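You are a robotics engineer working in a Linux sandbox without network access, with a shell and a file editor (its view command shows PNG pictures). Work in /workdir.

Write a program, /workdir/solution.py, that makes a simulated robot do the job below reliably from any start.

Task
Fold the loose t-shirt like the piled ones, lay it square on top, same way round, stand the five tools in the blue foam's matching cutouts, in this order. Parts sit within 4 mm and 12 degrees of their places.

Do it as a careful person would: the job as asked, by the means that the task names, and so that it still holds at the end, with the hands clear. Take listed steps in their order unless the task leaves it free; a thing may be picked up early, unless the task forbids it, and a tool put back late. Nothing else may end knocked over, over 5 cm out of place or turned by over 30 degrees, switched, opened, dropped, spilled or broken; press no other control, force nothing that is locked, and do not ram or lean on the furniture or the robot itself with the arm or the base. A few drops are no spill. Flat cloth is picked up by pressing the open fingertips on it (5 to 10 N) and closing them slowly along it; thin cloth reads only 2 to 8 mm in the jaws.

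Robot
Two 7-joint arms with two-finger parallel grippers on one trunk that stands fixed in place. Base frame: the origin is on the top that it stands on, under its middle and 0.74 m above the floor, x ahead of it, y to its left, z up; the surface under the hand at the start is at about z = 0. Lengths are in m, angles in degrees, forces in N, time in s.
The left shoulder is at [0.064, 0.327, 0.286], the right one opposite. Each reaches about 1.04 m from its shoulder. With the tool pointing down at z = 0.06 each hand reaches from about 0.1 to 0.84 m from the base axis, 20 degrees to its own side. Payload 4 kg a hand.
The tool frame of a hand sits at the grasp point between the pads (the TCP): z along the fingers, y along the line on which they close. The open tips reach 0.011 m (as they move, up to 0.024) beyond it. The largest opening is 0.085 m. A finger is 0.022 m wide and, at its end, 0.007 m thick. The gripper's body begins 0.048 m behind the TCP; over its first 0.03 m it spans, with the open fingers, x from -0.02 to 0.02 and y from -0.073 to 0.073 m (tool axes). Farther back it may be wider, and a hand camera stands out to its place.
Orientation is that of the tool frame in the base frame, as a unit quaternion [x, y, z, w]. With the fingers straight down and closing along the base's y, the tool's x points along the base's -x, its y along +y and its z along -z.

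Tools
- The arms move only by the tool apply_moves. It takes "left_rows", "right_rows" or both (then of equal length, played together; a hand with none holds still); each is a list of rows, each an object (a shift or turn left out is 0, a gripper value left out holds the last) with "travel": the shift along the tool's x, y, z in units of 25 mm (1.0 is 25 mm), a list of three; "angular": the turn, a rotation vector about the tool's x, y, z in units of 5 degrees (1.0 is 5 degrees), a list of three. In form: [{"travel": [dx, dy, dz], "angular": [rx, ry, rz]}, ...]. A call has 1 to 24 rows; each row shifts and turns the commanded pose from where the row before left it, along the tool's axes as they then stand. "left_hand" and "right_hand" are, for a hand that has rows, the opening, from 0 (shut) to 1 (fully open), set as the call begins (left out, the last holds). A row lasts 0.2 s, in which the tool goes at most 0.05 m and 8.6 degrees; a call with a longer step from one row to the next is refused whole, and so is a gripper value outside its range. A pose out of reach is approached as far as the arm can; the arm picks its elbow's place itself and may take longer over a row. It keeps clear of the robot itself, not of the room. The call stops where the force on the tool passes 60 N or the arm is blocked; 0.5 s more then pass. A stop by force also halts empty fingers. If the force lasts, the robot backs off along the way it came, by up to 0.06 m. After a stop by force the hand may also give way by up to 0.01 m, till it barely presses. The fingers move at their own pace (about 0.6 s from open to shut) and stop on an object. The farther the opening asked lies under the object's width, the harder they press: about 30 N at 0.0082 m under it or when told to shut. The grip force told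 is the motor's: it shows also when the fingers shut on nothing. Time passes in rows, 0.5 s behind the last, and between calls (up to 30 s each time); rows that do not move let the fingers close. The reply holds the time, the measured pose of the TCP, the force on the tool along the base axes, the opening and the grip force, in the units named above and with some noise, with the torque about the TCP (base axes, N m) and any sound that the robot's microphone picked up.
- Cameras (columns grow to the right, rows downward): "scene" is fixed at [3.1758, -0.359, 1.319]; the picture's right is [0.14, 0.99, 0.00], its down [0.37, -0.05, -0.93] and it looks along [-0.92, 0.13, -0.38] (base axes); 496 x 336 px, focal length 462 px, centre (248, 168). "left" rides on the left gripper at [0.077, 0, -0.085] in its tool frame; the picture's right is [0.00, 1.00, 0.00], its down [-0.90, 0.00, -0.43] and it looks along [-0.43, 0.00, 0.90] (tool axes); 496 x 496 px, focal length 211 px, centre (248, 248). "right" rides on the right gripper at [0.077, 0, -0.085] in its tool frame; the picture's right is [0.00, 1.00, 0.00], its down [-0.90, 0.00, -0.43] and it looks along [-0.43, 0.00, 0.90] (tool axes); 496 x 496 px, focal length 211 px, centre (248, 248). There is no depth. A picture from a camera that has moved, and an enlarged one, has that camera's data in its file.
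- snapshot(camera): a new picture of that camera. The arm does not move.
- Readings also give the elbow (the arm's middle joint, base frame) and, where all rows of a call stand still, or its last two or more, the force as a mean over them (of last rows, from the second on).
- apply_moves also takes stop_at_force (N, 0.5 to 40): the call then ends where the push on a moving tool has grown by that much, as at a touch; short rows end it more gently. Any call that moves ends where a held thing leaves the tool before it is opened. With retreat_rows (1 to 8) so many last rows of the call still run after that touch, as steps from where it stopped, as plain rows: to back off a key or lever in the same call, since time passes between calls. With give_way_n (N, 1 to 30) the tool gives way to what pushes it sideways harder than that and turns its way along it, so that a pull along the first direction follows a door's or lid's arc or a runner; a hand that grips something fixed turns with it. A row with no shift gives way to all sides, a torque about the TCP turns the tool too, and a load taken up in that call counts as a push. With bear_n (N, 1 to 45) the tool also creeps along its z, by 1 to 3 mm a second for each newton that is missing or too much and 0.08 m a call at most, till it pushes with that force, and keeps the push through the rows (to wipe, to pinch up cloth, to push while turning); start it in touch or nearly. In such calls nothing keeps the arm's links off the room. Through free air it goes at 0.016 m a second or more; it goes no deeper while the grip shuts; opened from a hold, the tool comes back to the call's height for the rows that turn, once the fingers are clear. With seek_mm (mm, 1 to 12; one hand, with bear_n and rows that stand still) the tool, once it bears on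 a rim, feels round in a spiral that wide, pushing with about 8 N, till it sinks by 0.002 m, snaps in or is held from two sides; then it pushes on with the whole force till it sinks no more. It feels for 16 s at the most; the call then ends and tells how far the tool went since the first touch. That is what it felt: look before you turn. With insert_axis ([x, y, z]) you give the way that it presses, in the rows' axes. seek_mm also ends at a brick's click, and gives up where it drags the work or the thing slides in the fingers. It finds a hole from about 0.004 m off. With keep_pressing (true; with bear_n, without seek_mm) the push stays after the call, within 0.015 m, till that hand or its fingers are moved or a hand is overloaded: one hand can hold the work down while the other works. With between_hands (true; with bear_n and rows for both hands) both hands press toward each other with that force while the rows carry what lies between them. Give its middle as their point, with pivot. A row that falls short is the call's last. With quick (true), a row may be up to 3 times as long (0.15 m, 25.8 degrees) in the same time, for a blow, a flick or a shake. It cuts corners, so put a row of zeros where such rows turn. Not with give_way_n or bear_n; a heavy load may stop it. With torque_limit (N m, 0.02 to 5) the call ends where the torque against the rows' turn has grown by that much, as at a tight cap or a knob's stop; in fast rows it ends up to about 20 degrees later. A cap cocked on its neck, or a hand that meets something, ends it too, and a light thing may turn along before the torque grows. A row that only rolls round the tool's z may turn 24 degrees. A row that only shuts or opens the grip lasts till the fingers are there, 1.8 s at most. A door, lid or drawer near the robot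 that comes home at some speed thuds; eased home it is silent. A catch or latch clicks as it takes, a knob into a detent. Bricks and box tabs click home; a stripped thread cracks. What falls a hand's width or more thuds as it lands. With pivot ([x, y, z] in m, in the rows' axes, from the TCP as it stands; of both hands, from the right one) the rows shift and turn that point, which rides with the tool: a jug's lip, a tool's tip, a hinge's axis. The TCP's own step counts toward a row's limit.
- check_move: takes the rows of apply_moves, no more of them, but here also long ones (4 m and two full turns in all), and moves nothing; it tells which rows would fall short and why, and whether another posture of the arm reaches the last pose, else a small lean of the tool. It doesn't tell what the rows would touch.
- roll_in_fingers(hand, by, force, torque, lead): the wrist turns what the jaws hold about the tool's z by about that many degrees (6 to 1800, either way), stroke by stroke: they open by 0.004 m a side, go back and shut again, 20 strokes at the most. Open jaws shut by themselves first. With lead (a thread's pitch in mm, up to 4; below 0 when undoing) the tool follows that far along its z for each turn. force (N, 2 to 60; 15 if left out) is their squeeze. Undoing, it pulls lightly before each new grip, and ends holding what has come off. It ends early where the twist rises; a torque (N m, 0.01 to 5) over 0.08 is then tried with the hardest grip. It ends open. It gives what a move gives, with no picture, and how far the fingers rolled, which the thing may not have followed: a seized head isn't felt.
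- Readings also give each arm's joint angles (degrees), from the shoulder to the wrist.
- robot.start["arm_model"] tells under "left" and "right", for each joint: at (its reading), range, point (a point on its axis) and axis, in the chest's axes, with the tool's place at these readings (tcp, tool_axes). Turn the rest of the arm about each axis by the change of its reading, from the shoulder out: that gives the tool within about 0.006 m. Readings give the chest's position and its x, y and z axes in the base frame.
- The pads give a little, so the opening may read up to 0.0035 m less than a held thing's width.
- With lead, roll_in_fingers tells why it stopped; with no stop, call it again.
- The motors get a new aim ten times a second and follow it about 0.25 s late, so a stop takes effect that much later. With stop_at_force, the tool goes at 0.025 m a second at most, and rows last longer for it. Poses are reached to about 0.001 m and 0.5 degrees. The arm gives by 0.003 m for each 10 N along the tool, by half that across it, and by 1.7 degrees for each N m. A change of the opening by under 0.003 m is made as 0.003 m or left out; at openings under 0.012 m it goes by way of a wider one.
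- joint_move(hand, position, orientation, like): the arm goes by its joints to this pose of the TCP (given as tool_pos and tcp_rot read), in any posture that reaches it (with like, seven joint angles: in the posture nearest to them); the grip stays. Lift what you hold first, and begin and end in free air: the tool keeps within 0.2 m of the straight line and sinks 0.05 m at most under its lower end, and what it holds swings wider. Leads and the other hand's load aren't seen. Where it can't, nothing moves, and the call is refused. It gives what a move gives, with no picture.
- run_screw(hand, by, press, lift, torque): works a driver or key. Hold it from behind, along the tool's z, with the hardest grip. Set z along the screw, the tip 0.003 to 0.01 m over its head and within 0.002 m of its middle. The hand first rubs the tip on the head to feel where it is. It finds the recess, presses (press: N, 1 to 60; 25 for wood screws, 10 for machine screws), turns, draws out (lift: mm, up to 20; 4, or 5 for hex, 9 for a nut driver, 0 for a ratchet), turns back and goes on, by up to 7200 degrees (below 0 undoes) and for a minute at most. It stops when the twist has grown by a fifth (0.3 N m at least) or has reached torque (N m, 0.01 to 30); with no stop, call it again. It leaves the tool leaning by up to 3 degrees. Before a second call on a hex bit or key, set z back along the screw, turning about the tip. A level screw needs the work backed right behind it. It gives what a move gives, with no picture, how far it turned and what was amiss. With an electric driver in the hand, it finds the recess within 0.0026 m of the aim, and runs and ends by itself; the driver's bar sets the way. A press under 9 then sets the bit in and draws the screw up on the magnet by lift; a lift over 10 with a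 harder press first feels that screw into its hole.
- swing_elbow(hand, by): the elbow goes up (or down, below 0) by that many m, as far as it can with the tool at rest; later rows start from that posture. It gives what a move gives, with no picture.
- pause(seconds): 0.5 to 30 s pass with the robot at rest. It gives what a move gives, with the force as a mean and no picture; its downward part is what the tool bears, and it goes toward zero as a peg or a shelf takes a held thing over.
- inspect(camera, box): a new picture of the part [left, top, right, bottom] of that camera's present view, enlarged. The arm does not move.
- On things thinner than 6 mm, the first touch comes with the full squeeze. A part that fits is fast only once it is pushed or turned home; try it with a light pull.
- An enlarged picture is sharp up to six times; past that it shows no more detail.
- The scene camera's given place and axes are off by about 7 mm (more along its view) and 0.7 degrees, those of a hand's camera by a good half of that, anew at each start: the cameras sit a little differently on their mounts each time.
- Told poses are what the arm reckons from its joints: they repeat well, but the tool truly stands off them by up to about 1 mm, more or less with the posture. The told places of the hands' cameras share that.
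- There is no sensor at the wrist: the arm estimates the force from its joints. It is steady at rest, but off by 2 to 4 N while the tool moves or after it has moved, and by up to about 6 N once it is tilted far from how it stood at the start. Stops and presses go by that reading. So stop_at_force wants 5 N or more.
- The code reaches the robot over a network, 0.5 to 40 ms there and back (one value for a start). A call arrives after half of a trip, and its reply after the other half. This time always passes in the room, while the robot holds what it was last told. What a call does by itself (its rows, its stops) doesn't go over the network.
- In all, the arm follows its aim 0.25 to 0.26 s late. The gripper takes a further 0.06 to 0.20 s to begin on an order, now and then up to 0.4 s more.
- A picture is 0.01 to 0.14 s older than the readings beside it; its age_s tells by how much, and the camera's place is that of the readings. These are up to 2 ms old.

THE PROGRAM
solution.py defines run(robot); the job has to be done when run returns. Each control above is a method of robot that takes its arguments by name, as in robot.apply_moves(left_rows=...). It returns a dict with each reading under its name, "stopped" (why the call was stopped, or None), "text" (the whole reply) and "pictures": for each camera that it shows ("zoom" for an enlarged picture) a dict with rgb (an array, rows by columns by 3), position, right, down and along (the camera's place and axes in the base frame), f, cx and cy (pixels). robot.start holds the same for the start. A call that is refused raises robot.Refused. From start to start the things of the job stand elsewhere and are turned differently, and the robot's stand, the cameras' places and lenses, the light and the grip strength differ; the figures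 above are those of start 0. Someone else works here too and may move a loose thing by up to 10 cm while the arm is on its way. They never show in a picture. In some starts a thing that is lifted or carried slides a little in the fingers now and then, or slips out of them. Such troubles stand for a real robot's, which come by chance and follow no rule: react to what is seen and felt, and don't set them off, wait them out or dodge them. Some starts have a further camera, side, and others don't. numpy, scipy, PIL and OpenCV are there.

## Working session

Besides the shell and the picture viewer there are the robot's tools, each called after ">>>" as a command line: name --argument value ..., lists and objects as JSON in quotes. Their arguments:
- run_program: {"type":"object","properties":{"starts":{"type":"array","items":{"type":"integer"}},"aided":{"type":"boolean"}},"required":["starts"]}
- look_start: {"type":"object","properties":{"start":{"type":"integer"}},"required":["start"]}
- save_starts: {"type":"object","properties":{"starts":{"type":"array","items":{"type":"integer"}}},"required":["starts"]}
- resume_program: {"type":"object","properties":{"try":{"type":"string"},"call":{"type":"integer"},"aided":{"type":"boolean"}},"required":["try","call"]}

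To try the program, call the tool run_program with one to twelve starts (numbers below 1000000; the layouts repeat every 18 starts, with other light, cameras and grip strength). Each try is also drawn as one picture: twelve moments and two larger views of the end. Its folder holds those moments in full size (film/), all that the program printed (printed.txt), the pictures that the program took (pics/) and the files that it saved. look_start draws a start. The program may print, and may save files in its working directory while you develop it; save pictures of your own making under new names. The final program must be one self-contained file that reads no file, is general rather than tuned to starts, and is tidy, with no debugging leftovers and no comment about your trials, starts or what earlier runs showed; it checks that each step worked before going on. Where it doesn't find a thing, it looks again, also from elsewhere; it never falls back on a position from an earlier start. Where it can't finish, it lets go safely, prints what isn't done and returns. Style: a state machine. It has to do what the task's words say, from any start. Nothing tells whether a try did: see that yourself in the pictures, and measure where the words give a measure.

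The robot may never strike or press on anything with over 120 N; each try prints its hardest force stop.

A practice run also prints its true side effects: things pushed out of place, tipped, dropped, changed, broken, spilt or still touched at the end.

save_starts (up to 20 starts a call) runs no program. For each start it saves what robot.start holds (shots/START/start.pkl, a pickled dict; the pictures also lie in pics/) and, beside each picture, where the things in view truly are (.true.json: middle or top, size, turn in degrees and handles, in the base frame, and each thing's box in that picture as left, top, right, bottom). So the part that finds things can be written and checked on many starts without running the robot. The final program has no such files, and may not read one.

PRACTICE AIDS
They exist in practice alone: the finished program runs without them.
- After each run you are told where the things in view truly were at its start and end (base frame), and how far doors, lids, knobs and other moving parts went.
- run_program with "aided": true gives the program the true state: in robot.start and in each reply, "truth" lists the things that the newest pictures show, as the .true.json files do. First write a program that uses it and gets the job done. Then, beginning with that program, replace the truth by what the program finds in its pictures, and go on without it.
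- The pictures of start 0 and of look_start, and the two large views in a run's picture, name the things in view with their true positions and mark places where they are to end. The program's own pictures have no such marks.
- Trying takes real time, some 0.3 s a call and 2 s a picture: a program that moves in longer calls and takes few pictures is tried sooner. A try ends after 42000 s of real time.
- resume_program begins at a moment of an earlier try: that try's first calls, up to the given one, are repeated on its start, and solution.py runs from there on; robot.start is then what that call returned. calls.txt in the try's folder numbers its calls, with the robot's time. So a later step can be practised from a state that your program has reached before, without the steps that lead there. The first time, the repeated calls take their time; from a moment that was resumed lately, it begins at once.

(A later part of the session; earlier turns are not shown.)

```bash
cd /workdir; cat fin/c_tools.py
```

```text
# ------------------------------------------------------------------------------------- tools

@dataclass
class Tool:
    name: str
    size: tuple         # length, width and height when it stands
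    grip: float         # how far above its foot the fingertips take it
    parts: list         # (colour, corners over its foot) of convex parts, the most telling first
    marks: tuple = ()   # further colours that show on it

    @property
    def round(self):
        return self.size[0] == self.size[1]

    @property
    def rests(self):
        """The ways it can lie on a level top, standing first."""
        return [turn(r) for r in ([0 * Z, 90 * Y] if self.round else [0 * Z, 90 * Y, 90 * X, 180 * X])]


BUTTON_RADIUS, RING_HEIGHT = 0.007, 0.018      # of the penlight
SHACKLE_LEG = prism(0.006, 0.006, 0.003, 0.044, 0.068)
TOOLS = [
    Tool('level', (0.09, 0.018, 0.034), 0.019,
         [('red', prism(0.09, 0.018, 0.002, 0, 0.032)), ('yellow', prism(0.03, 0.008, 0.001, 0.029, 0.034))]),
    Tool('tape', (0.06, 0.05, 0.034), 0.016,
         [('purple', prism(0.06, 0.05, 0.016, 0, 0.033)), ('white', prism(0.026, 0.018, 0.001, 0.033, 0.034))]),
    Tool('jar', (0.044, 0.044, 0.057), 0.028,
         [('green', prism(0.044, 0.044, 0.022, 0.046, 0.057)), ('white', prism(0.042, 0.042, 0.021, 0, 0.046))]),
    Tool('penlight', (0.031, 0.031, 0.072), 0.039,
         [('black', prism(0.024, 0.024, 0.012, 0.016, 0.07)), ('black', prism(0.031, 0.031, 0.0155, 0, 0.016)),
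          ('orange', prism(0.014, 0.014, 0.007, 0.07, 0.072))], ('white',)),
    Tool('padlock', (0.038, 0.022, 0.076), 0.022,
         [('yellow', prism(0.038, 0.022, 0.002, 0, 0.044)), ('white', SHACKLE_LEG + 0.012 * X),
          ('white', SHACKLE_LEG - 0.012 * X), ('white', prism(0.024, 0.006, 0.003, 0.068, 0.076))], ('cloth',)),
]


@dataclass
class Sighting:
    tool: Tool
    centre: np.ndarray
    axes: np.ndarray
    quality: float = 0.0

    @property
    def stands(self):
        return self.axes[2, 2] > 0.9

    @property
    def height(self):
        return abs(self.axes[2]) @ self.tool.size

    @property
    def foot(self):
        return self.centre - Z * self.height / 2

    @property
    def footprint(self):
        """Its place on the table. The fingers close across the width; a tool that lies points with its top."""
        across, along = sorted(np.argsort(abs(self.axes[2]))[:2])
        if along != 2 or self.tool.size[across] > 0.07:
            across, along = along, across
        width = self.tool.size[across]
        corner = width / 2 if self.tool.round and self.stands else 0.0
        return Patch(self.centre, angle_of(self.axes[:, along]), self.tool.size[along], width, corner)

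    @property
    def obstacle(self):
        return self.footprint, self.foot[2] + self.height

    def parts(self):
        """The corners of its parts, as far as they rise out of a cutout that it may stand in."""
        lowest = (-np.inf, -np.inf, FOAM_TOP if np.isclose(self.foot[2], FOAM_FLOOR) else 0.0)
        return [np.maximum(self.centre + (corners - Z * self.tool.size[2] / 2) @ self.axes.T, lowest)
                for _, corners in self.tool.parts]


class Match:
    """Scores poses of a tool by how well its drawn parts cover their colours near a patch of the view."""

    def __init__(self, view, tool, patch):
        self.view, self.tool = view, tool
        reach = 0.075 * view.focal / view.position[2]
        middle = patch.reshape(-1, 2).mean(axis=0)
        self.corner = np.maximum(middle - reach, 0).astype(int)
        window = np.s_[self.corner[1]:int(middle[1] + reach), self.corner[0]:int(middle[0] + reach)]
        tones, self.clear = view.tones[window], view.clear[window]
        colours = [colour for colour, _ in tool.parts]
        self.own = colour_mask(tones, colours[0]) & self.clear
        foreign = ~colour_mask(tones, *colours, *tool.marks)
        self.weights = np.array([0] + [1 if colour == colours[0] else 0.5 for colour in colours])
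        self.merit = np.zeros((len(colours) + 1,) + foreign.shape, np.float32)
        for k, colour in enumerate(colours, 1):
            merit = self.own - 1.0 * foreign if colour == colours[0] else colour_mask(tones, colour) / 2 - self.own / 4
            self.merit[k] = cv2.GaussianBlur(merit * self.clear, (0, 0), reach / 100)
        self.patch = cv2.drawContours(np.zeros(foreign.shape, np.uint8), [patch - self.corner], -1, 1, -1) > 0
        self.middle = np.argwhere(self.patch).mean(axis=0)[::-1] + self.corner

    def draw(self, sighting):
        canvas = np.zeros(self.clear.shape, np.uint8)
        parts = sighting.parts()
        toward = (self.view.position - sighting.centre) @ sighting.axes[:, 2]
        for k in np.argsort([corners[:, 2].mean() * toward for _, corners in self.tool.parts]):
            paint_hull(canvas, self.view.pixels(parts[k]) - self.corner, int(k) + 1)
        return canvas

    def score(self, sighting):
        canvas = self.draw(sighting)
        rows, columns = np.nonzero(canvas)
        return self.merit[canvas[rows, columns], rows, columns].sum()

    def fit(self, rest, floor):
        """The best pose for one way of resting on a top at the height floor."""
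        def pose(x, y, yaw):
            return Sighting(self.tool, vec(x, y, floor + abs(rest[2]) @ self.tool.size / 2), turn(Z * yaw) @ rest)

        def on_patch(yaw, share):
            part = pose(0, 0, yaw).parts()[0].mean(axis=0) * (share, share, 1)
            return np.append((self.view.points(self.middle, part[2]) - part)[:2], yaw)

        yaws = [0] if self.tool.round and rest[2, 2] > 0.9 else np.arange(0, 360, 15)
        best = max((on_patch(yaw, share) for yaw in yaws for share in (1, 0.4)), key=lambda p: self.score(pose(*p)))
        for step in (1, 0.25):
            simplex = best + np.vstack([np.zeros(3), np.diag([0.004, 0.004, 8]) * step])
            best = minimize(lambda p: -self.score(pose(*p)), best, method='Nelder-Mead',
                            options={'initial_simplex': simplex, 'maxfev': 60}).x
        found = pose(*best)
        canvas = self.draw(found)
        possible = self.weights[canvas[self.clear]].sum() + (self.own & self.patch & (canvas == 0)).sum()
        found.quality = self.score(found) / (possible + 1)
        return self.right_way_round(found) if self.tool.name in ('level', 'tape') and rest[2, 0] < -0.9 else found

    def right_way_round(self, sighting):
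        """A box on its end has the same outline either way round, so the mark on its top has to tell."""
        ways = [sighting, replace(sighting, axes=turn(180 * Z) @ sighting.axes)]
        hidden, shown = sorted(ways, key=lambda s: (self.view.position - s.centre) @ s.axes[:, 2])
        mark = self.draw(shown) == 2
        return shown if (mark & ~self.own).sum() > 0.25 * mark.sum() else hidden


def find_button(view, tool, rests_at):
    """The standing penlight, known by its orange button in a black ring; its shadow can look like the rest of it."""
    black = colour_mask(view.tones, 'black', 'white').astype(float)     # glare turns it grey
    for contour in outlines(colour_mask(view.tones, 'orange')):
        pixels = contour.reshape(-1, 2)
        for _, floor in rests_at(view.points(pixels.mean(axis=0), tool.size[2]))[:1]:
            rim = view.points(pixels, floor + tool.size[2])
            middle = rim.mean(axis=0)
            spokes = np.linalg.norm(rim - middle, axis=1, keepdims=True)
            if len(rim) > 12 and (abs(spokes - BUTTON_RADIUS) < 0.002).all():
                ring = view.pixels(middle + (rim - middle) * 0.01 / spokes)
                quality = map_coordinates(black, ring.T[::-1], order=0).mean()
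                if quality > 0.6:
                    return Sighting(tool, middle - Z * tool.size[2] / 2, np.eye(3), quality)
    return None


def shows_ring(view, sighting):
    """Whether the penlight's bright ring is about where this sighting has it: a shadow has none."""
    toward = angle_of((view.position - sighting.centre) @ sighting.axes)
    arc = np.array([heading(toward + angle) for angle in range(-40, 41, 10)]) * sighting.tool.size[0] / 2
    heights = RING_HEIGHT - sighting.tool.size[2] / 2 + np.arange(-14, 15) / 1000
    pixels = view.pixels(sighting.centre + (arc + heights[:, None, None] * Z) @ sighting.axes.T)
    light = np.median(map_coordinates(view.tones[..., 2], pixels.T[::-1], order=1, mode='nearest'), axis=0)
    return (light[7:-7] > 1.6 * np.maximum(light[:-14], light[14:]) + 0.05).any()


def find_tool(view, tool, rests_at):
    """The best sighting of the tool, or None. rests_at(place) lists the (axes, floor) that it may have there."""
    standing = tool.name == 'penlight' and find_button(view, tool, rests_at)
    if standing:
        return standing
    per_metre = view.focal / view.position[2]
    cloth = opened(closed(colour_mask(view.tones, 'cloth'), 0.008 * per_metre), 0.03 * per_metre)
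    mask = colour_mask(view.tones, tool.parts[0][0]) & view.clear & ~cloth
    found = []
    for patch in outlines(opened(closed(mask, 0.011 * per_metre), 0.005 * per_metre)):
        rim = view.points(patch.reshape(-1, 2), tool.size[2] / 2)
        rests = rests_at(rim.mean(axis=0))
        if rests and 0.0003 < cv2.contourArea(np.float32(rim[:, :2])) < 0.009:
            match = Match(view, tool, patch)
            found += [match.fit(rest, floor) for rest, floor in rests]
    if tool.name == 'penlight':
        found += [replace(s, axes=s.axes @ turn(180 * X)) for s in found if not s.stands]
        found = [s for s in found if s.quality > 0.3 and shows_ring(view, s)]
    else:
        found = [s for s in found if s.quality > 0.42]
    return max(found, key=lambda s: s.quality + 0.05 * s.stands, default=None)
```

```bash
cd /workdir; cat fin/d_cloth.py fin/e_motion.py
```

```text
# ------------------------------------------------------------------------------------- cloth

# The top edge of a flat shirt: distance from its middle line, and from the collar's tips downward.
NECKLINE = np.array([[0, 0.016], [0.04, 0.012], [0.074, 0], [0.093, 0.017], [0.13, 0.027], [0.205, 0.055]])
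FOLDED_LENGTH, FOLDED_WIDTH, PILE_TOP = 0.372, 0.286, 0.039
STRIPE_ON_PILE = 0.093      # from the pile's middle toward its folded end


def neckline(across):
    return np.interp(abs(across), *NECKLINE.T)


class Cloth:
    """The patch of cloth that lies nearest to a place, leaving out the rectangle besides."""

    def __init__(self, views, place, z, besides=None):
        self.plan = plan = Plan(views, around(place, 0.42), z)
        mask = plan.mask('cloth', 'red') & inside(plan.grid, TABLE, -0.06)
        if besides:
            mask &= besides.distance(plan.grid) > 0.02
        patches = [c for c in outlines(opened(closed(mask, 5), 3)) if cv2.contourArea(c) * plan.cell ** 2 > 0.02]
        if not patches:
            raise Setback('no shirt is in view')
        pixel = tuple((place - plan.origin)[1::-1] / plan.cell)
        contour = max(patches, key=lambda c: cv2.pointPolygonTest(c, pixel, True))
        self.mask = plan.filled(contour)
        self.outline = plan.points(contour) * (1, 1, 0)
        self.depths = plan.cell * (distance_transform_edt(self.mask) - distance_transform_edt(~self.mask))

    def depth(self, points):
        """How far the points lie inside the outline; below 0 outside it."""
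        cells = np.moveaxis(np.atleast_2d(points - self.plan.origin)[..., :2], -1, 0) / self.plan.cell
        return map_coordinates(self.depths, cells, order=1, mode='nearest')

    def distance(self, points):
        return np.maximum(-self.depth(points), 0)

    def span(self, point, direction):
        """From where to where the cloth reaches along a line through the point."""
        steps = np.arange(-0.6, 0.6, self.plan.cell)
        covered = steps[self.depth(point + np.outer(steps, direction)) > 0]
        if not len(covered):
            raise Setback('the shirt is not where it should be')
        return covered[0], covered[-1]

    def has_moved(self, view, place):
        """Whether a later view shows the edge near a place elsewhere."""
        plan = Plan([view], around(place, 0.09), self.plan.origin[2], 0.002)
        depth = self.depth(plan.grid)
        wrong = (plan.mask('cloth') & (depth < -0.012)) | (plan.mask('table') & (depth > 0.012))
        return opened(wrong & inside(plan.grid, TABLE), 5).sum() * plan.cell ** 2 > 0.0004

    def roughness(self, point):
        """How much the shading varies near the point: folds show in it."""
        near = (self.depths > 0.002) & (np.linalg.norm((self.plan.grid - point)[..., :2], axis=2) < 0.04)
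        light = self.plan.rgb[near][:, 1]
        return light.std() / light.mean()

    def hem_corners(self):
        """The two corners of the far edge, by the hand that takes them."""
        yaw = 0.0
        for _ in range(2):
            corners = {hand: self.outline[np.argmax(self.outline @ heading(yaw + 45 * SIDE[hand]))] for hand in HANDS}
            yaw = angle_of(corners['left'] - corners['right']) - 90
        return corners, yaw

    def collar(self, tolerance):
        """The point between the collar's tips, at the near edge, and the heading from there down the shirt."""
        across = np.linspace(-0.16, 0.16, 81)
        template = np.column_stack([neckline(across), across, 0 * across])

        def misfit(pose):
            return self.depth(vec(*pose[:2]) + template @ turn(Z * pose[2]).T)

        middle = self.plan.grid[self.mask].mean(axis=0) * (1, 1, 0)
        near_edge = [middle + y * Y + self.span(middle + y * Y, X)[0] * X for y in np.arange(-0.08, 0.081, 0.01)]
        guesses = [(x - neckline(0), y, yaw) for x, y, _ in near_edge for yaw in range(-20, 21, 4)]
        best = min(guesses, key=lambda pose: np.minimum(abs(misfit(pose)), 0.01).sum())
        pose = least_squares(misfit, best, x_scale=(0.01, 0.01, 3), loss='soft_l1', f_scale=0.003).x
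        if abs(misfit(pose)).mean() > tolerance:
            raise Setback('the collar does not lie flat')
        return vec(*pose[:2]), pose[2]

    def stripes(self):
        """The white chest stripes that lie flat."""
        white = self.mask & ~self.plan.mask('cloth', 'red') & (self.plan.tones[..., 1] > 0)
        stripes = [patch_of(self.plan.points(contour), 2) for contour in outlines(opened(white, 7))]
        return [stripe for stripe in stripes if 0.19 < stripe.length < 0.26 and 0.02 < stripe.width < 0.06]


def find_pile(view, place):
    """The bare pile, known by its stripe, with its yaw from collar to fold; or None."""
    cloth = Cloth([view], place, PILE_TOP)
    unit = block(np.linspace(-1, 1, 15), np.linspace(-1, 1, 15), (0,))
    half = vec(FOLDED_LENGTH, FOLDED_WIDTH) / 2
    core, border = unit * (half - vec(0.035, 0.025)), unit[abs(unit).max(axis=1) == 1] * (half + 0.04)

    def merit(pile):
        covered = [np.mean(cloth.depth(pile.centre + points @ turn(Z * pile.yaw).T) > 0) for points in (core, border)]
        return covered[0] - covered[1] / 2

    piles = [Patch(stripe.centre - STRIPE_ON_PILE * heading(yaw), yaw, FOLDED_LENGTH, FOLDED_WIDTH)
             for stripe in cloth.stripes() for yaw in (stripe.yaw + 90, stripe.yaw - 90)]
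    return max((pile for pile in piles if merit(pile) > 0.75), key=merit, default=None)


def find_stack(view, expected):
    """The pile with a further shirt on it, known by its outline; or None."""
    stack = patch_of(Cloth([view], expected.centre, PILE_TOP).outline, 1)
    stack.yaw = expected.yaw + wrap(stack.yaw - expected.yaw, 180)
    return stack if abs(stack.length - FOLDED_LENGTH) < 0.07 and abs(stack.width - FOLDED_WIDTH) < 0.07 else None


# ------------------------------------------------------------------------------------ motion

SHOULDER = {hand: vec(0.06, 0.33 * SIDE[hand], 0.286) for hand in HANDS}
MAST = vec(-0.03, 0)
UPPER_ARM, FOREARM, WRIST_TO_TIP, TCP_TO_TIP = 0.4208, 0.3143, 0.3335, 0.024
WIDE_OPEN, LONG_STEP, SAFE_HEIGHT = 0.085, 0.048, 0.15
OTHER = dict(zip(HANDS, reversed(HANDS)))


@dataclass
class Pose:
    """Where a hand's shut fingertips are, which way its camera faces and where its fingers lean to.

    The lean is a level vector in degrees. Without a facing the hand keeps its own, and without
    a lean it leans no more than its reach calls for. step is the length of the rows that lead here.
    """
    tip: np.ndarray
    facing: float = None
    lean: np.ndarray = None
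    step: float = LONG_STEP


ASIDE = {'left': Pose(vec(0.42, 0.56, 0.28), 20), 'right': Pose(vec(0.38, -0.42, 0.28), 0)}


def hand_axes(facing, lean):
    return turn(np.cross(lean, Z)) @ turn(Z * facing) @ np.diag([1, -1, -1])


def azimuth(hand, point):
    return angle_of(point - SHOULDER[hand])


def handy(hand, point, facing, period=180):
    """The facing, give or take whole periods, that is nearest to the arm's own heading."""
    return azimuth(hand, point) + wrap(facing - azimuth(hand, point), period)


def nearer_hand(point):
    return 'left' if point[1] > 0.15 else 'right'


def arm_angles(hand, tip, lean):
    """Shoulder, elbow and wrist angle for tips and leans, and how far these overstep their range."""
    tilt = np.radians(np.linalg.norm(lean, axis=-1, keepdims=True))
    fingers = np.radians(lean) * np.sinc(tilt / np.pi) - Z * np.cos(tilt)
    x, y, up = np.moveaxis(tip - WRIST_TO_TIP * fingers - SHOULDER[hand], -1, 0)
    out, span = np.hypot(x, y), np.sqrt(x * x + y * y + up * up)
    outward = np.degrees(np.arcsin((fingers[..., 0] * x + fingers[..., 1] * y) / out))

    def corner(a, b, opposite):
        return np.degrees(np.arccos(np.clip((a * a + b * b - opposite * opposite) / (2 * a * b), -1, 1)))

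    elbow = 180 - corner(UPPER_ARM, FOREARM, span)
    forearm = np.degrees(np.arctan2(out, up)) + corner(span, FOREARM, UPPER_ARM)
    wrist = 180 - outward - forearm
    strain = sum(np.maximum(excess, 0) for excess in (500 * (span - 0.705), elbow - 138, abs(wrist) - 106))
    return forearm - elbow, elbow, wrist, strain


def least_lean(hand, tip):
    """The least lean with which the arm reaches the tip."""
    tilts = np.arange(-40, 70.1, 0.25)
    leans = np.outer(tilts, heading(azimuth(hand, tip)))
    return leans[np.argmin(20 * arm_angles(hand, tip, leans)[3] + abs(tilts))]


def blend(hand, start, goal, share):
    """The pose that lies a share of the way from start to goal."""
    tip = start.tip + share * (goal.tip - start.tip)
    facing = start.facing if goal.facing is None else start.facing + share * (goal.facing - start.facing)
    if goal.lean is None:
        return Pose(tip, facing, least_lean(hand, tip) + (1 - share) * (start.lean - least_lean(hand, start.tip)))
    return Pose(tip, facing, start.lean + share * (goal.lean - start.lean))


def frame(pose):
    """The TCP and the tool's axes for a pose."""
    axes = hand_axes(pose.facing, pose.lean)
    return pose.tip - TCP_TO_TIP * axes[:, 2], axes


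def row_ends(hand_poses, leg):
    """The poses of the hands after each row of a leg, spaced by the rows' limits."""
    goals = {hand: leg.get(hand, pose) for hand, pose in hand_poses.items()}
    shares, effort = np.linspace(0, 1, 21), np.full(20, 1e-9)
    for hand, goal in goals.items():
        frames = [frame(blend(hand, hand_poses[hand], goal, share)) for share in shares]
        for k, (a, b) in enumerate(zip(frames, frames[1:])):
            shift, turned = np.linalg.norm(b[0] - a[0]), np.linalg.norm(turn_between(a[1], b[1]))
            effort[k] = max(effort[k], shift / goal.step, turned / 7.5)
    total = np.append(0, np.cumsum(effort))
    marks = np.linspace(0, total[-1], int(total[-1] * 0.999) + 2)[1:]
    return [{hand: blend(hand, hand_poses[hand], goal, share) for hand, goal in goals.items()}
            for share in np.interp(marks, total, shares)]


class Rig:
    """The robot's hands and their cameras."""

    def __init__(self, robot):
        self.robot, self.now = robot, dict(robot.start)
        self.mount = {hand: np.zeros(6) for hand in HANDS}
        self.tint = {}

    def call(self, control, **arguments):
        try:
            reply = getattr(self.robot, control)(**arguments)
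        except self.robot.Refused as refusal:
            raise Setback(f'{control} was refused: {refusal}') from refusal
        self.now.update(reply)
        return reply

    def frame(self, hand):
        return np.array(self.now[f'{hand}_tool_pos']), Rotation.from_quat(self.now[f'{hand}_tcp_rot']).as_matrix()

    def pose(self, hand):
        tcp, axes = self.frame(hand)
        fingers = axes[:, 2]
        lean = np.degrees(np.arccos(np.clip(-fingers[2], -1, 1))) * heading(angle_of(fingers))
        facing = angle_of(turn(np.cross(Z, lean)) @ axes[:, 0])
        tip = tcp + TCP_TO_TIP * fingers
        return Pose(tip, handy(hand, tip, facing, 360), lean)

    def tip(self, hand):
        return self.pose(hand).tip

    def gap(self, hand):
        return self.now[f'{hand}_finger_gap']

    def squeeze(self, hand):
        return self.now[f'{hand}_gripper_force']

    def rows(self, hand, poses):
        frames = [self.frame(hand)] + [frame(pose) for pose in poses]
        return [{'travel': ((b[0] - a[0]) @ a[1] / 0.025).tolist(), 'angular': (turn_between(a[1], b[1]) / 5).tolist()}
                for a, b in zip(frames, frames[1:])]

    def move(self, *legs, fingers=None, settle=0, touch=None):
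        """Goes along the legs, each a dict of poses by hand. With touch (N), tells whether one ended the move."""
        way = [{hand: self.pose(hand) for leg in legs for hand in leg}]
        for leg in legs:
            way += row_ends(way[-1], leg)
        way = way[1:] + way[-1:] * settle
        for first in range(0, len(way), 24):
            part = way[first:first + 24]
            arguments = {'stop_at_force': touch} if touch else {}
            for hand in part[0]:
                arguments[f'{hand}_rows'] = self.rows(hand, [poses[hand] for poses in part])
                if fingers is not None and not first:
                    arguments[f'{hand}_hand'] = min(1.0, fingers / WIDE_OPEN)
            stopped = self.call('apply_moves', **arguments)['stopped']
            if stopped and touch and 'as was asked' in stopped:
                return True
            if stopped or any(np.linalg.norm(self.tip(hand) - pose.tip) > 0.03 for hand, pose in part[-1].items()):
                raise Setback(stopped or 'a hand fell short of its way')
        return False

    def stay(self, hands, fingers=None, rows=1, **options):
        """Rows that stand still, while the fingers work or the hands press."""
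        for hand in hands:
            options[f'{hand}_rows'] = [{'travel': [0, 0, 0]}] * rows
            if fingers is not None:
                options[f'{hand}_hand'] = min(1.0, fingers / WIDE_OPEN)
        self.call('apply_moves', **options)

    def rise(self, hands, z=SAFE_HEIGHT):
        low = {hand: Pose(at_height(self.tip(hand), z)) for hand in hands if self.tip(hand)[2] < z - 0.015}
        if low:
            self.move(low)

    def travel(self, hand, goal):
        """Takes an empty hand to a pose in free air, and opens it; a long way goes by the joints."""
        if apart(self.tip(hand), goal.tip) > 0.03:
            self.rise([hand])
        start = self.pose(hand)
        goal = blend(hand, start, goal, 1.0)
        twisted = abs(self.now[f'{hand}_joint angles'][2]) > 30
        if twisted or apart(start.tip, goal.tip) > 0.45 or abs(goal.facing - start.facing) > 120:
            self.rise([hand])
            tcp, axes = frame(replace(goal, tip=at_height(goal.tip, max(goal.tip[2], SAFE_HEIGHT))))
            bearing = azimuth(hand, goal.tip)
            shoulder, elbow, wrist, _ = arm_angles(hand, goal.tip, goal.lean)
            like = [-SIDE[hand] * bearing, shoulder, 0, elbow, 0, wrist, SIDE[hand] * wrap(bearing - goal.facing)]
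            self.call('joint_move', hand=hand, position=tcp.tolist(), like=[float(angle) for angle in like],
                      orientation=Rotation.from_matrix(axes).as_quat().tolist())
        self.move({hand: goal}, fingers=WIDE_OPEN)

    def withdraw(self, hand):
        if np.linalg.norm(self.tip(hand) - ASIDE[hand].tip) > 0.03:
            self.travel(hand, ASIDE[hand])

    def view(self, hand, place=None, half=None):
        """A new view from the hand; with half, an enlarged one of that much round the place."""
        def placed(picture):
            return View(picture, *self.frame(hand), self.gap(hand), self.mount[hand], self.tint.get(hand, Z))

        view = placed(self.call('snapshot', camera=hand)['pictures'][hand])
        if hand not in self.tint:
            self.tint[hand] = table_tint(view)
            view.retint(self.tint[hand])
        if half is None:
            return view
        size = np.array(view.clear.shape[::-1])
        reach = min(1.1 * half * view.focal / (view.position[2] - place[2]), size.min() / 2)
        middle = np.clip(view.pixels(place), reach, size - reach)
        box = [int(edge) for edge in (*(middle - reach), *(middle + reach))]
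        return placed(self.call('inspect', camera=hand, box=box)['pictures']['zoom'])
```

```bash
cd /workdir; cat fin/f_scene.py fin/g_push.py
```

```text
# ----------------------------------------------------------------------------------- looking

# Places from which the whole table can be searched, those where things mostly lie first.
STATIONS = [vec(x, y) for x, y in ((0.45, -0.24), (0.45, 0.0), (0.46, 0.56), (0.46, 0.8),
                                   (0.45, 0.28), (0.2, 0.0), (0.16, 0.63), (0.16, 0.86))]
PILE_STATIONS = [vec(0.25, 0.73), vec(0.42, 0.6), vec(0.42, 0.35)]
ROBOT_FEET = [MAST, *SHOULDER.values()]


class Scene:
    """What is known about the things on the table, and the ways of looking at them."""

    def __init__(self, rig):
        self.rig = rig
        self.foam = self.pile = self.shirt = None
        self.pile_top = PILE_TOP
        self.sightings = {}

    def obstacles(self, besides=None):
        """(shape, height) of everything known, besides one tool."""
        tools = [s.obstacle for s in self.sightings.values() if s.tool is not besides]
        others = [(self.foam.outline, FOAM_TOP), (self.pile, self.pile_top), (self.shirt, 0.06)]
        return tools + [(shape, top) for shape, top in others if shape]

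    def foam_leeway(self):
        """(shape, height) of what the foam and the tools in it may take up, should someone move it."""
        outline = self.foam.outline
        tops = [s.obstacle[1] for s in self.sightings.values() if outline.distance(s.centre) == 0]
        leeway = replace(outline, length=outline.length + 0.2, width=outline.width + 0.2, corner=0.1)
        return leeway, max([FOAM_TOP, *tops])

    def look(self, hand, place, z, facing=None, back=0.0, half=None):
        """A view with the fingertips at the height z, and by back short of the place."""
        bearing = azimuth(hand, place)
        facing = bearing if facing is None else handy(hand, place, facing, 360)
        tip = at_height(place - back * heading(facing), z)
        tip += max(0.0, 0.24 - apart(tip, SHOULDER[hand])) * heading(bearing)
        self.rig.withdraw(OTHER[hand])
        self.rig.travel(hand, Pose(tip, facing))
        return self.rig.view(hand, place, half)

    def look_at_foam(self, hand):
        """Finds the foam anew: near where it is thought to be, or else anywhere on the table."""
        known = [(self.foam.outline.centre, side) for side in (0, 60, -60)] if self.foam else []
        for place, side in known + [(place, 0) for place in STATIONS[1::-1] + STATIONS[2:]]:
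            rough = find_foam(self.look(hand, place, 0.2, azimuth(hand, place) + side, back=0.05))
            if rough and apart(rough.outline.centre, place) > 0.04:
                self.look(hand, rough.outline.centre, 0.2, back=0.05)
            foam = rough and find_foam(self.rig.view(hand, rough.outline.centre, 0.13))
            if foam and foam.whole:
                self.note_foam(foam)
                return foam
        raise Setback('the foam is not in view')

    def note_foam(self, foam):
        """Notes where the foam is. Its cutouts, seen or not, and the tools in them have gone along with it."""
        old, self.foam = self.foam or foam, foam
        turned = wrap(foam.outline.yaw - old.outline.yaw, 180)

        def moved(point):
            return foam.outline.centre + turn(Z * turned) @ (point - old.outline.centre)

        if len(foam.cutouts) < len(TOOLS):
            foam.cutouts.update({name: replace(cutout, centre=moved(cutout.centre), yaw=cutout.yaw + turned)
                                 for name, cutout in old.cutouts.items()})
        for sighting in self.sightings.values():
            if old.outline.distance(sighting.centre) == 0:
                sighting.centre, sighting.axes = moved(sighting.centre), turn(Z * turned) @ sighting.axes

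    def calibrate(self, hand):
        """Finds how the hand's camera sits on its mount, from views of the foam from all round."""
        place = self.look_at_foam(hand).outline.centre
        views = [self.look(hand, place, z, azimuth(hand, place) + side, back, 0.16)
                 for side, z, back in ((-90, 0.15, 0.05), (0, 0.22, 0.0), (90, 0.15, 0.05), (0, 0.13, 0.07))]
        foams = [find_foam(view) for view in views]
        if not all(foams):
            raise Setback('the foam is not in view')
        mount, misfit = fit_mount(views, foams)
        if misfit > 0.0015:
            raise Setback('the views of the foam disagree')
        self.rig.mount[hand] = mount

    def look_at_pile(self):
        """Finds the pile anew: near where it is thought to be, or else anywhere on its side of the table."""
        known = [(self.pile.centre, facing) for facing in (0, 60)] if self.pile else []
        for place, facing in known + [(place, 0) for place in PILE_STATIONS]:
            view = self.look('left', place, 0.34, facing)
            with suppress(Setback):
                pile = find_pile(view, place) if self.pile_top == PILE_TOP else find_stack(view, self.pile)
                if pile:
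                    self.pile = pile
                    return pile
        raise Setback('the pile is not in view')

    def look_at_shirt(self, place):
        """Looks with both hands, from the two sides of the place."""
        goals = {hand: Pose(at_height(place + 0.17 * SIDE[hand] * Y, 0.3), 0) for hand in HANDS}
        for hand in sorted(HANDS, key=lambda h: -apart(goals[h].tip, self.rig.tip(OTHER[h]))):
            self.rig.travel(hand, goals[hand])
        self.shirt = Cloth([self.rig.view(hand) for hand in HANDS], place, 0.005, self.pile)
        return self.shirt

    def spot(self, tool, view, place, radius):
        """The tool in this view, if it is within the radius of the place."""
        def rests_at(point):
            if apart(point, place) > radius or not inside(point, TABLE, -0.03):
                return []
            if min(apart(point, foot) for foot in ROBOT_FEET) < 0.12:
                return []
            under = [(self.foam.outline, FOAM_TOP), (self.pile, self.pile_top)]
            floor = max([top for shape, top in under if shape and shape.distance(point) == 0], default=0.0)
            sunk = [(np.eye(3), FOAM_FLOOR)] if floor == FOAM_TOP else []
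            return sunk + [(rest, floor) for rest in tool.rests]

        return find_tool(view, tool, rests_at)

    def survey_tools(self):
        for facing in (0, 50):
            for place in STATIONS:
                missing = [tool for tool in TOOLS if tool.name not in self.sightings]
                if not missing:
                    return
                view = self.look(nearer_hand(place), place, 0.25, facing, back=0.03, half=0.17)
                self.sightings.update({s.tool.name: s for s in (self.spot(t, view, place, 0.2) for t in missing) if s})

    def look_closely(self, rough):
        hand, place = nearer_hand(rough.centre), rough.centre
        facing = None if rough.footprint.corner else handy(hand, place, rough.footprint.yaw)
        view = self.look(hand, place, max(0.14, rough.foot[2] + 0.11), facing, back=0.02, half=0.08)
        return self.spot(rough.tool, view, place, 0.035)

    def locate(self, tool):
        """A close sighting of the tool: where it was last, or else wherever a search finds it."""
        last = self.sightings.get(tool.name)
        found = last and self.look_closely(last)
        places = sorted(STATIONS + [last.centre], key=lambda p: apart(p, last.centre)) if last else STATIONS
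        for place in places:
            if found:
                break
            rough = self.spot(tool, self.look(nearer_hand(place), place, 0.25, back=0.03, half=0.19), place, 0.25)
            found = rough and self.look_closely(rough)
        if not found:
            raise Setback(f'the {tool.name} is not in view')
        self.sightings[tool.name] = found
        return found


# -------------------------------------------------------------------------- sliding the pile

# The left hand pushes the pile with its two open fingers. Places are complex here, and angles in radians.
HEAVY_END = 0.02        # how far the pile's weight lies from its middle, toward the fold
GYRATION = 0.019        # the squared radius of gyration of that weight
HALF_PILE = np.array([FOLDED_LENGTH, FOLDED_WIDTH]) / 2 - 0.004


def flat(point):
    return point[0] + 1j * point[1]


def spatial(place, z=0.0):
    return vec(place.real, place.imag, z)


@dataclass
class Push:
    """An arc, or an array of arcs, for the middle of the pile's weight."""
    place: complex
    yaw: float
    course: float       # in the pile's own frame
    bend: float
    length: float

    def after(self, share):
        turned = self.bend * self.length * share
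        chord = self.length * share * np.sinc(turned / (2 * np.pi))
        return self.place + chord * np.exp(1j * (self.yaw + self.course + turned / 2)), self.yaw + turned

    def contact(self):
        """Where and along which normal the fingers push, in the pile's frame; their slant, and their miss."""
        edge = np.round(self.course / (np.pi / 2)).astype(int) % 4
        normal = edge * np.pi / 2
        slant = wrap(self.course - normal, 2 * np.pi)
        depth = HALF_PILE[edge % 2] + HEAVY_END * np.cos(normal)
        ideal = -(self.bend * GYRATION + depth * np.sin(slant)) / np.cos(slant) - HEAVY_END * np.sin(normal)
        room = HALF_PILE[1 - edge % 2] - 0.055
        along = np.clip(ideal, -room, room)
        return np.exp(1j * normal) * (1j * along - HALF_PILE[edge % 2]) - HEAVY_END, normal, slant, abs(ideal - along)

    def cost(self, region, posts):
        """High if the pile or the fingers would leave the region or meet a post, given as (point, radius)."""
        point, normal, slant, miss = self.contact()
        excess = [miss - 0.022, abs(slant) / 4 - 0.06]
        for share in np.linspace(0, 1, 6):
            place, yaw = self.after(share)
            ahead = np.exp(1j * yaw)
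            fingers = [place + ahead * (point + np.exp(1j * normal) * (side - 0.045)) for side in (0.05j, -0.05j)]
            reach = abs(np.mean(fingers, axis=0) - flat(SHOULDER['left']))
            excess += [0.2 - reach, reach - 0.72]
            middle = place - ahead * HEAVY_END
            corners = [middle + ahead * flat(HALF_PILE * signs) for signs in ((1, 1), (1, -1), (-1, 1), (-1, -1))]
            for spot in fingers + corners:
                excess += [region[0] - spot.real, spot.real - region[1], region[2] - spot.imag, spot.imag - region[3]]
            for post, radius in posts:
                local = (flat(post) - middle) / ahead
                beyond = np.maximum(abs(np.column_stack([local.real, local.imag])) - HALF_PILE, 0)
                excess += [radius - np.hypot(*beyond.T), *(radius + 0.01 - abs(f - flat(post)) for f in fingers)]
        effort = 0.12 + self.length + 0.8 * slant ** 2 + 2 * miss + 0.004 * self.bend ** 2 * self.length
        return effort + 20 * np.maximum(excess, 0).sum(axis=0)


def first_push(pile, goal, slack, region, posts, samples=12000):
    """The first of the up to three pushes that bring the pile most cheaply within slack of the goal."""
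    random = np.random.default_rng(0).uniform
    start = flat(pile.centre + HEAVY_END * heading(pile.yaw)), np.radians(pile.yaw)
    plans = []
    for detours in range(3):
        pushes, (place, yaw) = [], (np.full(samples, value) for value in start)
        for _ in range(detours):
            course = np.floor(random(0, 4, samples)) * np.pi / 2 + random(-0.24, 0.24, samples)
            pushes.append(Push(place, yaw, course, random(-6, 6, samples), random(0.02, 0.35, samples)))
            place, yaw = pushes[-1].after(1)
        shares = random(-1, 1, (3, samples))
        off = shares * np.array(slack)[:, None]
        end_yaw = np.radians(goal.yaw + off[2])
        shift = flat(goal.centre) + flat(off) + HEAVY_END * np.exp(1j * end_yaw) - place
        turned = wrap(end_yaw - yaw, 2 * np.pi)
        length = abs(shift) / np.sinc(turned / (2 * np.pi))
        pushes.append(Push(place, yaw, np.angle(shift) - yaw - turned / 2, turned / length, length))
        costs = sum(push.cost(region, posts) for push in pushes) + 0.06 * (shares ** 2).sum(axis=0)
        best = np.argmin(costs)
        plans.append((costs[best], Push(*(field[best] for field in vars(pushes[0]).values()))))
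    cost, push = min(plans, key=lambda plan: plan[0])
    if cost > 4:
        raise Setback('there is no free way for the pile')
    return push


def make_push(rig, push):
    """Makes the push; gives the place and yaw that the pile should have then."""
    point, normal, _, _ = push.contact()

    def pose(share, back, z, step=LONG_STEP):
        place, yaw = push.after(share)
        tip = place + np.exp(1j * yaw) * (point - np.exp(1j * normal) * (back + 0.011))
        z += 0.003 + fingertip_reach(WIDE_OPEN) - TCP_TO_TIP
        return Pose(spatial(tip, z), np.degrees(yaw + normal), step=step)

    halfway = pose(0.5, 0, 0)
    flip = handy('left', halfway.tip, halfway.facing) - halfway.facing

    def leg(*arguments):
        goal = pose(*arguments)
        return {'left': replace(goal, facing=goal.facing + flip)}

    rig.travel('left', leg(0, 0.025, SAFE_HEIGHT)['left'])
    rig.move(leg(0, 0.025, 0.085))
    if rig.move(leg(0, 0.025, 0, 0.005), touch=9):
        raise Setback('the fingers came down on something beside the pile')
    shares = np.linspace(0, 1, int(push.length / 0.028) + 2)[1:]
    rig.move(leg(0, 0, 0, 0.0125), *(leg(share, 0, 0, 0.03) for share in shares),
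             leg(1, 0.02, 0, 0.03), leg(1, 0.02, SAFE_HEIGHT))
    place, yaw = push.after(1)
    return spatial(place - HEAVY_END * np.exp(1j * yaw)), np.degrees(yaw)


def slide_pile(scene, goal, slack, region):
    """Looks and pushes by turns till the pile is at the goal, give or take about slack (x, y, yaw)."""
    posts = [(MAST, 0.06), (SHOULDER['left'], 0.075)]
    posts += [(s.centre, s.footprint.length / 2 + 0.015) for s in scene.sightings.values()]
    for _ in range(8):
        pile = scene.look_at_pile()
        off = np.append((pile.centre - goal.centre)[:2], wrap(pile.yaw - goal.yaw))
        if (abs(off) < 1.4 * np.array(slack)).all():
            return
        pile.centre, pile.yaw = make_push(scene.rig, first_push(pile, goal, slack, region, posts))
    raise Setback('the pushes do not bring the pile to its place')
```

```bash
cd /workdir; cat fin/h_toolwork.py
```

```text
# ---------------------------------------------------------------------------- handling tools

PARKING = {'left': [vec(0.555, 0.94), vec(0.555, 0.87), vec(0.5, 0.965)],
           'right': [vec(0.53, -0.36), vec(0.42, -0.36), vec(0.32, -0.36)]}
PAD_TO_TIP, FINGER_PLAY, CARRY_CLEARANCE = 0.012, 0.014, 0.018
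# Where a tool is tried on its cutout, in mm along and across the fingers' pads.
SEARCH_PATTERN = [(0, 0), (2.2, 0), (-2.2, 0), (0, 2), (0, -2), (2.2, 1.7), (-2.2, -1.7), (2.2, -1.7), (-2.2, 1.7),
                  (4.4, 0), (-4.4, 0), (6.6, 0), (-6.6, 0), (0, 0)]


@dataclass
class Grasp:
    """How a hand holds a tool."""
    hand: str
    sighting: Sighting
    width: float        # between the pads
    pad: float          # height of the pads' middle over the tool's foot
    tilt: float         # lean of the fingers toward where the camera faces
    facing: float       # of the hand when it takes the tool

    @property
    def opening(self):
        return self.width + FINGER_PLAY * (1 if self.sighting.stands else 2)

    def pose(self, foot, facing, step=LONG_STEP):
        lean = self.tilt * heading(facing)
        return Pose(foot + Z * self.pad + PAD_TO_TIP * hand_axes(facing, lean)[:, 2], facing, lean, step)

    def foot(self, pose):
        return pose.tip - self.pose(vec(0, 0), pose.facing).tip

    def room(self, foot, facing, obstacles):
        """How far the open fingers stay from the obstacles."""
        pose, half = self.pose(foot, facing), self.opening / 2
        fingers = np.vstack([block((-0.011, 0.011), (-half - 0.008, half + 0.008), (0,)),
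                             block((-0.017, 0.017), (-half - 0.022, half + 0.022), (-0.04,))])
        points = pose.tip + fingers @ hand_axes(facing, pose.lean).T
        return min(np.maximum(shape.distance(points), points[:, 2] - top).min() for shape, top in obstacles)

    def strain(self, foot, facing):
        """How far the arm oversteps its range at a place and over it."""
        tips = np.array([at_height(foot, z) for z in (0.03, 0.1)])
        return arm_angles(self.hand, tips, self.tilt * heading(facing))[3].sum()

    def best_facing(self, foot, yaw, obstacles):
        """The merit and the facing that suit fingers and arm best, for a tool that has this yaw or is round."""
        bearing = azimuth(self.hand, foot)
        offs = range(-90, 91, 10) if self.sighting.footprint.corner else wrap(yaw - bearing + np.array([0, 180]))
        return max((min(self.room(foot, bearing + off, obstacles), 0.012) - 0.00003 * abs(off)
                    - 0.002 * self.strain(foot, bearing + off), bearing + off) for off in offs if abs(off) < 130)


def grasp_of(sighting, tilt, facing=None):
    pad = sighting.tool.grip + PAD_TO_TIP if sighting.stands else max(0.019, sighting.height / 2)
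    return Grasp(nearer_hand(sighting.centre), sighting, sighting.footprint.width, pad, tilt, facing)


def places_at(hand, *reaches):
    """Places on the hand's side of the table at these distances from its shoulder."""
    places = [SHOULDER[hand] * (1, 1, 0) + reach * heading(angle) for reach in reaches for angle in range(-60, 61, 5)]
    return [place for place in places if inside(place, TABLE, 0.06) and nearer_hand(place) == hand]


def route(grasp, start, goal, obstacles):
    """Close points along a low way between two places, each at the height of what has to be cleared there."""
    radius = max(np.hypot(grasp.sighting.footprint.length, grasp.width) / 2, grasp.width / 2 + 0.02) + 0.008

    def heights(points):
        ramps = [top - 2 * np.maximum(shape.distance(points) - radius, 0) for shape, top in obstacles]
        return np.maximum(np.max(ramps, axis=0), 0)

    def ways(vias, count):
        share = np.linspace(0, 1, count)[:, None]
        vias = vias[:, None]
        return np.concatenate([start + share * (vias - start), vias + share * (goal - vias)], axis=1) * (1, 1, 0)

    vias = np.vstack([(start + goal) / 2, block(np.arange(0.22, 0.58, 0.035), np.arange(-0.36, 0.97, 0.035), (0,))])
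    points = ways(vias, 40)
    outward = points - at_height(SHOULDER[grasp.hand], 0)
    leans = grasp.tilt * outward / np.linalg.norm(outward, axis=2, keepdims=True)
    near_edge = ~inside(points, TABLE, 0.12)
    toll = 1 + near_edge + 60 * heights(points) + 4 * arm_angles(grasp.hand, points + 0.04 * Z, leans)[3]
    best = np.argmin((np.linalg.norm(np.diff(points, axis=1), axis=2) * toll[:, 1:]).sum(axis=1))
    points = ways(vias[best:best + 1], 200)[0]
    points[:, 2] = heights(points)
    return points


class ToolWork:
    """Picking up, carrying and setting down the tools."""

    def __init__(self, scene):
        self.scene, self.rig = scene, scene.rig
        self.grasp = None

    def plan_grasp(self, sighting, *goals):
        """The grasp for a tool, with no more tilt than the reach calls for, there and at the goals."""
        obstacles, options = self.scene.obstacles(sighting.tool), []
        for grasp in (grasp_of(sighting, tilt) for tilt in range(-30, 31, 5)):
            merit, grasp.facing = grasp.best_facing(sighting.foot, sighting.footprint.yaw, obstacles)
            merit -= 0.002 * sum(grasp.strain(goal, azimuth(grasp.hand, goal)) for goal in goals)
            options.append((merit - 0.0005 * abs(grasp.tilt), grasp))
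        return max(options, key=lambda option: option[0])[1]

    def pick(self, grasp):
        """Grips a tool; higher up than planned, if the fingers meet something beside it."""
        hand, sighting, foot, facing = grasp.hand, grasp.sighting, grasp.sighting.foot, grasp.facing
        if apart(self.rig.tip(hand), foot) > 0.12:
            self.rig.withdraw(OTHER[hand])
            self.rig.travel(hand, grasp.pose(at_height(foot, SAFE_HEIGHT), facing))
        over = foot + Z * (sighting.height - grasp.pad + 0.025)
        self.rig.move({hand: grasp.pose(at_height(foot, max(over[2], 0.07)), facing)}, {hand: grasp.pose(over, facing)},
                      fingers=grasp.opening)
        touched = self.rig.move({hand: grasp.pose(foot, facing, 0.005)}, touch=8)
        short = grasp.foot(self.rig.pose(hand))[2] - foot[2]
        if touched and short > 0.006:
            grasp = replace(grasp, pad=grasp.pad + short + 0.002)
            if grasp.pad > sighting.height + PAD_TO_TIP - 0.008:
                raise Setback(f'the fingers came down on something at the {sighting.tool.name}')
            self.rig.move({hand: grasp.pose(foot, facing)})
        self.rig.stay([hand], fingers=0)
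        if not -0.011 < self.rig.gap(hand) - grasp.width < 0.004:
            raise Setback(f'the {sighting.tool.name} is not in the fingers')
        self.grasp = grasp

    def take(self, sighting, *goals):
        """Picks a tool up, after putting aside any other one that leaves the fingers no room."""
        grasp = self.plan_grasp(sighting, *goals)
        in_the_way = [other.tool for other in self.scene.sightings.values()
                      if other is not sighting and grasp.room(sighting.foot, grasp.facing, [other.obstacle]) < 0.001]
        for tool in in_the_way:
            self.pick(self.plan_grasp(self.scene.locate(tool)))
            self.put_aside()
        self.pick(self.plan_grasp(self.scene.locate(sighting.tool), *goals) if in_the_way else grasp)

    def check_hold(self):
        if self.rig.gap(self.grasp.hand) < self.grasp.width - 0.012:
            raise Setback(f'the {self.grasp.sighting.tool.name} has slipped out')

    def carry(self, goal, facing, *further_obstacles):
        """Takes the held tool to over the goal, as low as the things on the way allow."""
        grasp, start = self.grasp, self.rig.pose(self.grasp.hand)
        obstacles = [*self.scene.obstacles(grasp.sighting.tool), *further_obstacles]
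        points = route(grasp, grasp.foot(start), goal, obstacles) + Z * CARRY_CLEARANCE
        points = np.vstack([grasp.foot(start), points])
        gone = np.append(0, np.cumsum(np.linalg.norm(np.diff(points, axis=0), axis=1)))
        shares = np.linspace(0, 1, int(gone[-1] / 0.022) + 2)[1:]
        feet = np.array([np.interp(shares * gone[-1], gone, column) for column in points.T]).T
        turning = np.clip((shares * gone[-1] - gone[1]) / (gone[-1] - gone[1] + 1e-9), 0, 1)
        self.rig.move(*({grasp.hand: grasp.pose(foot, start.facing + share * (facing - start.facing), 0.025)}
                        for foot, share in zip(feet, turning)))
        self.check_hold()

    def feel_down(self, foot, facing):
        """Lowers the held tool till it touches; gives the height that its foot should have then."""
        hand = self.grasp.hand
        over = at_height(foot, self.grasp.foot(self.rig.pose(hand))[2])
        self.rig.move({hand: self.grasp.pose(over, facing)})
        self.rig.move({hand: self.grasp.pose(over, facing)},
                      {hand: self.grasp.pose(foot - 0.006 * Z, facing, 0.004)}, touch=7)
        self.check_hold()
        return self.grasp.foot(self.rig.pose(hand))[2]

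    def release(self):
        """Opens the fingers a little and draws them off; notes where the tool should be now."""
        grasp, self.grasp = self.grasp, None
        pose, old = self.rig.pose(grasp.hand), grasp.sighting
        axes = turn(Z * (pose.facing - grasp.facing)) @ old.axes
        self.scene.sightings[old.tool.name] = Sighting(old.tool, grasp.foot(pose) + Z * old.height / 2, axes)
        self.rig.stay([grasp.hand], fingers=max(self.rig.gap(grasp.hand), grasp.width - 0.007) + FINGER_PLAY)
        back = pose.tip - 0.055 * hand_axes(pose.facing, pose.lean)[:, 2]
        self.rig.move({grasp.hand: replace(pose, tip=back)}, {grasp.hand: Pose(at_height(back, SAFE_HEIGHT))})

    def set_down(self, place, facing, *further_obstacles):
        self.carry(place, facing, *further_obstacles)
        self.feel_down(place, facing)
        self.release()

    def roomiest(self, hand, tool, places, lane=(0.0,)):
        """The one of these places that has most room, also at the distances lane outward from it."""
        obstacles = [*self.scene.obstacles(tool), self.scene.foam_leeway()]

        def room(points):
            return min(shape.distance(points).min() for shape, _ in obstacles)

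        def merit(place):
            way = place + np.outer(lane, heading(azimuth(hand, place)))
            return min(room(place), 0.04) + min(room(way), 0.1) - 0.05 * apart(place, self.rig.tip(hand))

        best = max(places, key=merit)
        return best, room(best)

    def put_aside(self):
        """Gets rid of a held tool, or notes where it has slipped out."""
        hand, tool = self.grasp.hand, self.grasp.sighting.tool
        try:
            self.check_hold()
            place, _ = self.roomiest(hand, tool, places_at(hand, 0.4, 0.45, 0.5, 0.55) + PARKING[hand])
            self.set_down(place, azimuth(hand, place), self.scene.foam_leeway())
        finally:
            if self.grasp:
                self.release()

    def upright(self, tool):
        """Locates the tool and sees that it stands on the table. If it lies, the right hand tips it up."""
        for _ in range(9):
            sighting = self.scene.locate(tool)
            if sighting.stands and self.scene.foam.outline.distance(sighting.centre) > 0:
                return sighting
            goal, room = self.roomiest('right', tool, places_at('right', 0.58), np.arange(-0.2, 0.07, 0.02))
            if room < 0.025:
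                raise Setback(f'there is no room to stand the {tool.name} up')
            bearing, yaw = azimuth('right', goal), sighting.footprint.yaw
            place = goal - 0.05 * heading(bearing)
            period = 360 if abs(sighting.axes[:, 2] @ heading(yaw)) > 0.9 else 180      # 180: either end may go up
            askew = wrap(yaw - bearing, period)
            if not sighting.stands and apart(sighting.centre, place) < 0.025 and abs(askew) < 25:
                self.tip_up(sighting, bearing + askew, goal)
                continue
            self.take(sighting, place)
            outward = azimuth(self.grasp.hand, place)
            self.set_down(place, outward + np.clip(wrap(self.grasp.facing - askew - outward, period), -110, 110))
        raise Setback(f'the {tool.name} does not come to stand')

    def tip_up(self, sighting, facing, goal):
        """Turns the end of the tool that points away from the arm upward, and stands it at the goal."""
        self.pick(grasp_of(sighting, -30, facing))
        grasp, half = self.grasp, sighting.footprint.length / 2
        high = replace(grasp, pad=np.hypot(half, sighting.height / 2) + CARRY_CLEARANCE)
        self.rig.move(*({grasp.hand: replace(high, tilt=tilt).pose(foot, facing, 0.02)}
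                        for tilt, foot in zip(np.linspace(-30, 60, 14), np.linspace(sighting.foot, goal, 14))))
        raised = turn(90 * np.cross(heading(facing), Z)) @ sighting.axes
        self.grasp = replace(grasp, sighting=replace(sighting, axes=raised), pad=max(half, 0.019), tilt=60)
        self.feel_down(goal, facing)
        self.release()

    def is_parked(self, tool):
        sighting = self.scene.sightings.get(tool.name)
        return sighting and min(apart(sighting.centre, place) for hand in HANDS for place in PARKING[hand]) < 0.02

    def park(self, tool):
        """Puts the tool at the table's edge, out of the shirt's way."""
        sighting = self.scene.locate(tool)
        hand, obstacles, shape = nearer_hand(sighting.centre), self.scene.obstacles(tool), sighting.footprint

        def room(place):
            ends = place + np.outer((-0.5, 0, 0.5), heading(azimuth(hand, place)) * (shape.length - shape.width))
            return min(0.022, min(other.distance(ends).min() for other, _ in obstacles) - shape.width / 2)

        place = max(PARKING[hand], key=room)
        if room(place) < 0.012:
            raise Setback(f'there is no room to park the {tool.name}')
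        self.take(sighting, place)
        self.set_down(place, azimuth(hand, place))
        self.scene.locate(tool)
        if not self.is_parked(tool):
            raise Setback(f'the {tool.name} has not stayed where it was put')

    def check_foam(self, hand):
        if self.scene.foam.has_moved(self.rig.view(hand)):
            raise Setback('the foam has moved')

    def seat(self, cutout, facing):
        """Lowers the held tool to its cutout's floor. If it has shifted in the fingers, it is tried a bit aside."""
        hand, heights = self.grasp.hand, []
        for along, across in SEARCH_PATTERN:
            self.check_foam(hand)
            foot = at_height(cutout.centre + turn(Z * facing) @ vec(along, across) / 1000, FOAM_FLOOR)
            heights.append(self.feel_down(foot, facing))
            if heights[-1] < FOAM_TOP - 0.004:
                return self.check_foam(hand)
            self.rig.move({hand: self.grasp.pose(at_height(foot, heights[-1] + CARRY_CLEARANCE), facing, 0.02)})
            if sum(height > FOAM_TOP + 0.009 for height in heights) > 1:     # it hangs low, or meets something
                break
        raise Setback(f'the {self.grasp.sighting.tool.name} does not go into its cutout')

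    def is_seated(self, tool):
        sighting, cutout = self.scene.sightings.get(tool.name), self.scene.foam.cutouts.get(tool.name)
        return (sighting and cutout and sighting.stands and apart(sighting.centre, cutout.centre) < 0.006
                and (tool.round or abs(wrap(sighting.footprint.yaw - cutout.yaw, 180)) < 10))

    def check_seat(self, tool):
        self.scene.locate(tool)
        if not self.is_seated(tool):
            raise Setback(f'the {tool.name} does not stand in its cutout')

    def insert(self, tool):
        """Stands the tool in its cutout, and looks whether it stays there."""
        hand = nearer_hand(self.upright(tool).centre)
        cutout = self.scene.look_at_foam(hand).cutouts.get(tool.name)
        if not cutout:
            raise Setback(f'the cutout for the {tool.name} is not in view')
        sighting = self.scene.locate(tool)
        if nearer_hand(sighting.centre) != hand or not sighting.stands:
            raise Setback(f'the {tool.name} has moved')
        self.take(sighting, cutout.centre)
        foot = at_height(cutout.centre, FOAM_FLOOR)
        facing = self.grasp.best_facing(foot, cutout.yaw, self.scene.obstacles(tool))[1]
        self.carry(cutout.centre, facing, self.scene.foam_leeway())
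        self.seat(cutout, facing)
        self.release()
        self.check_seat(tool)

    def drag_foam(self, goal, hand='right'):
        """Slides the foam to the goal, holding it by the wall between the level's slot and its edge."""
        for _ in range(4):
            foam = self.scene.look_at_foam(hand)
            outline, slot = foam.outline, foam.cutouts.get('level')
            turned = wrap(goal.yaw - outline.yaw, 180)
            if apart(outline.centre, goal.centre) < 0.006 and abs(turned) < 4:
                return
            if not slot:
                raise Setback('the slot by which the foam is held is not in view')
            aside = outline.local(slot.centre)[1]
            wall = (outline.width - slot.width) / 2 - abs(aside)
            grip = slot.centre + np.sign(aside) * (slot.width + wall) / 2 * heading(outline.yaw + 90)
            facing, low = handy(hand, grip, outline.yaw), FOAM_FLOOR + 0.0035

            def at(point, z, step, yaw=0.0):
                return {hand: Pose(at_height(point, z), facing + yaw, 0 * Z, step)}

            self.rig.move(at(grip, 0.1, LONG_STEP), at(grip, FOAM_TOP + 0.015, LONG_STEP), fingers=wall + 0.012)
            if self.rig.move(at(grip, FOAM_TOP + 0.015, LONG_STEP), at(grip, low, 0.005), touch=8):
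                raise Setback('the fingers came down on the foam')
            self.rig.stay([hand], fingers=wall - 0.005)
            if self.rig.squeeze(hand) < 5:
                raise Setback('the foam is not in the fingers')
            self.rig.move(at(goal.centre + turn(Z * turned) @ (grip - outline.centre), low, 0.02, turned))
            self.rig.stay([hand], fingers=wall + 0.012)
            self.rig.rise([hand])
        raise Setback('the foam does not come to its place')
```

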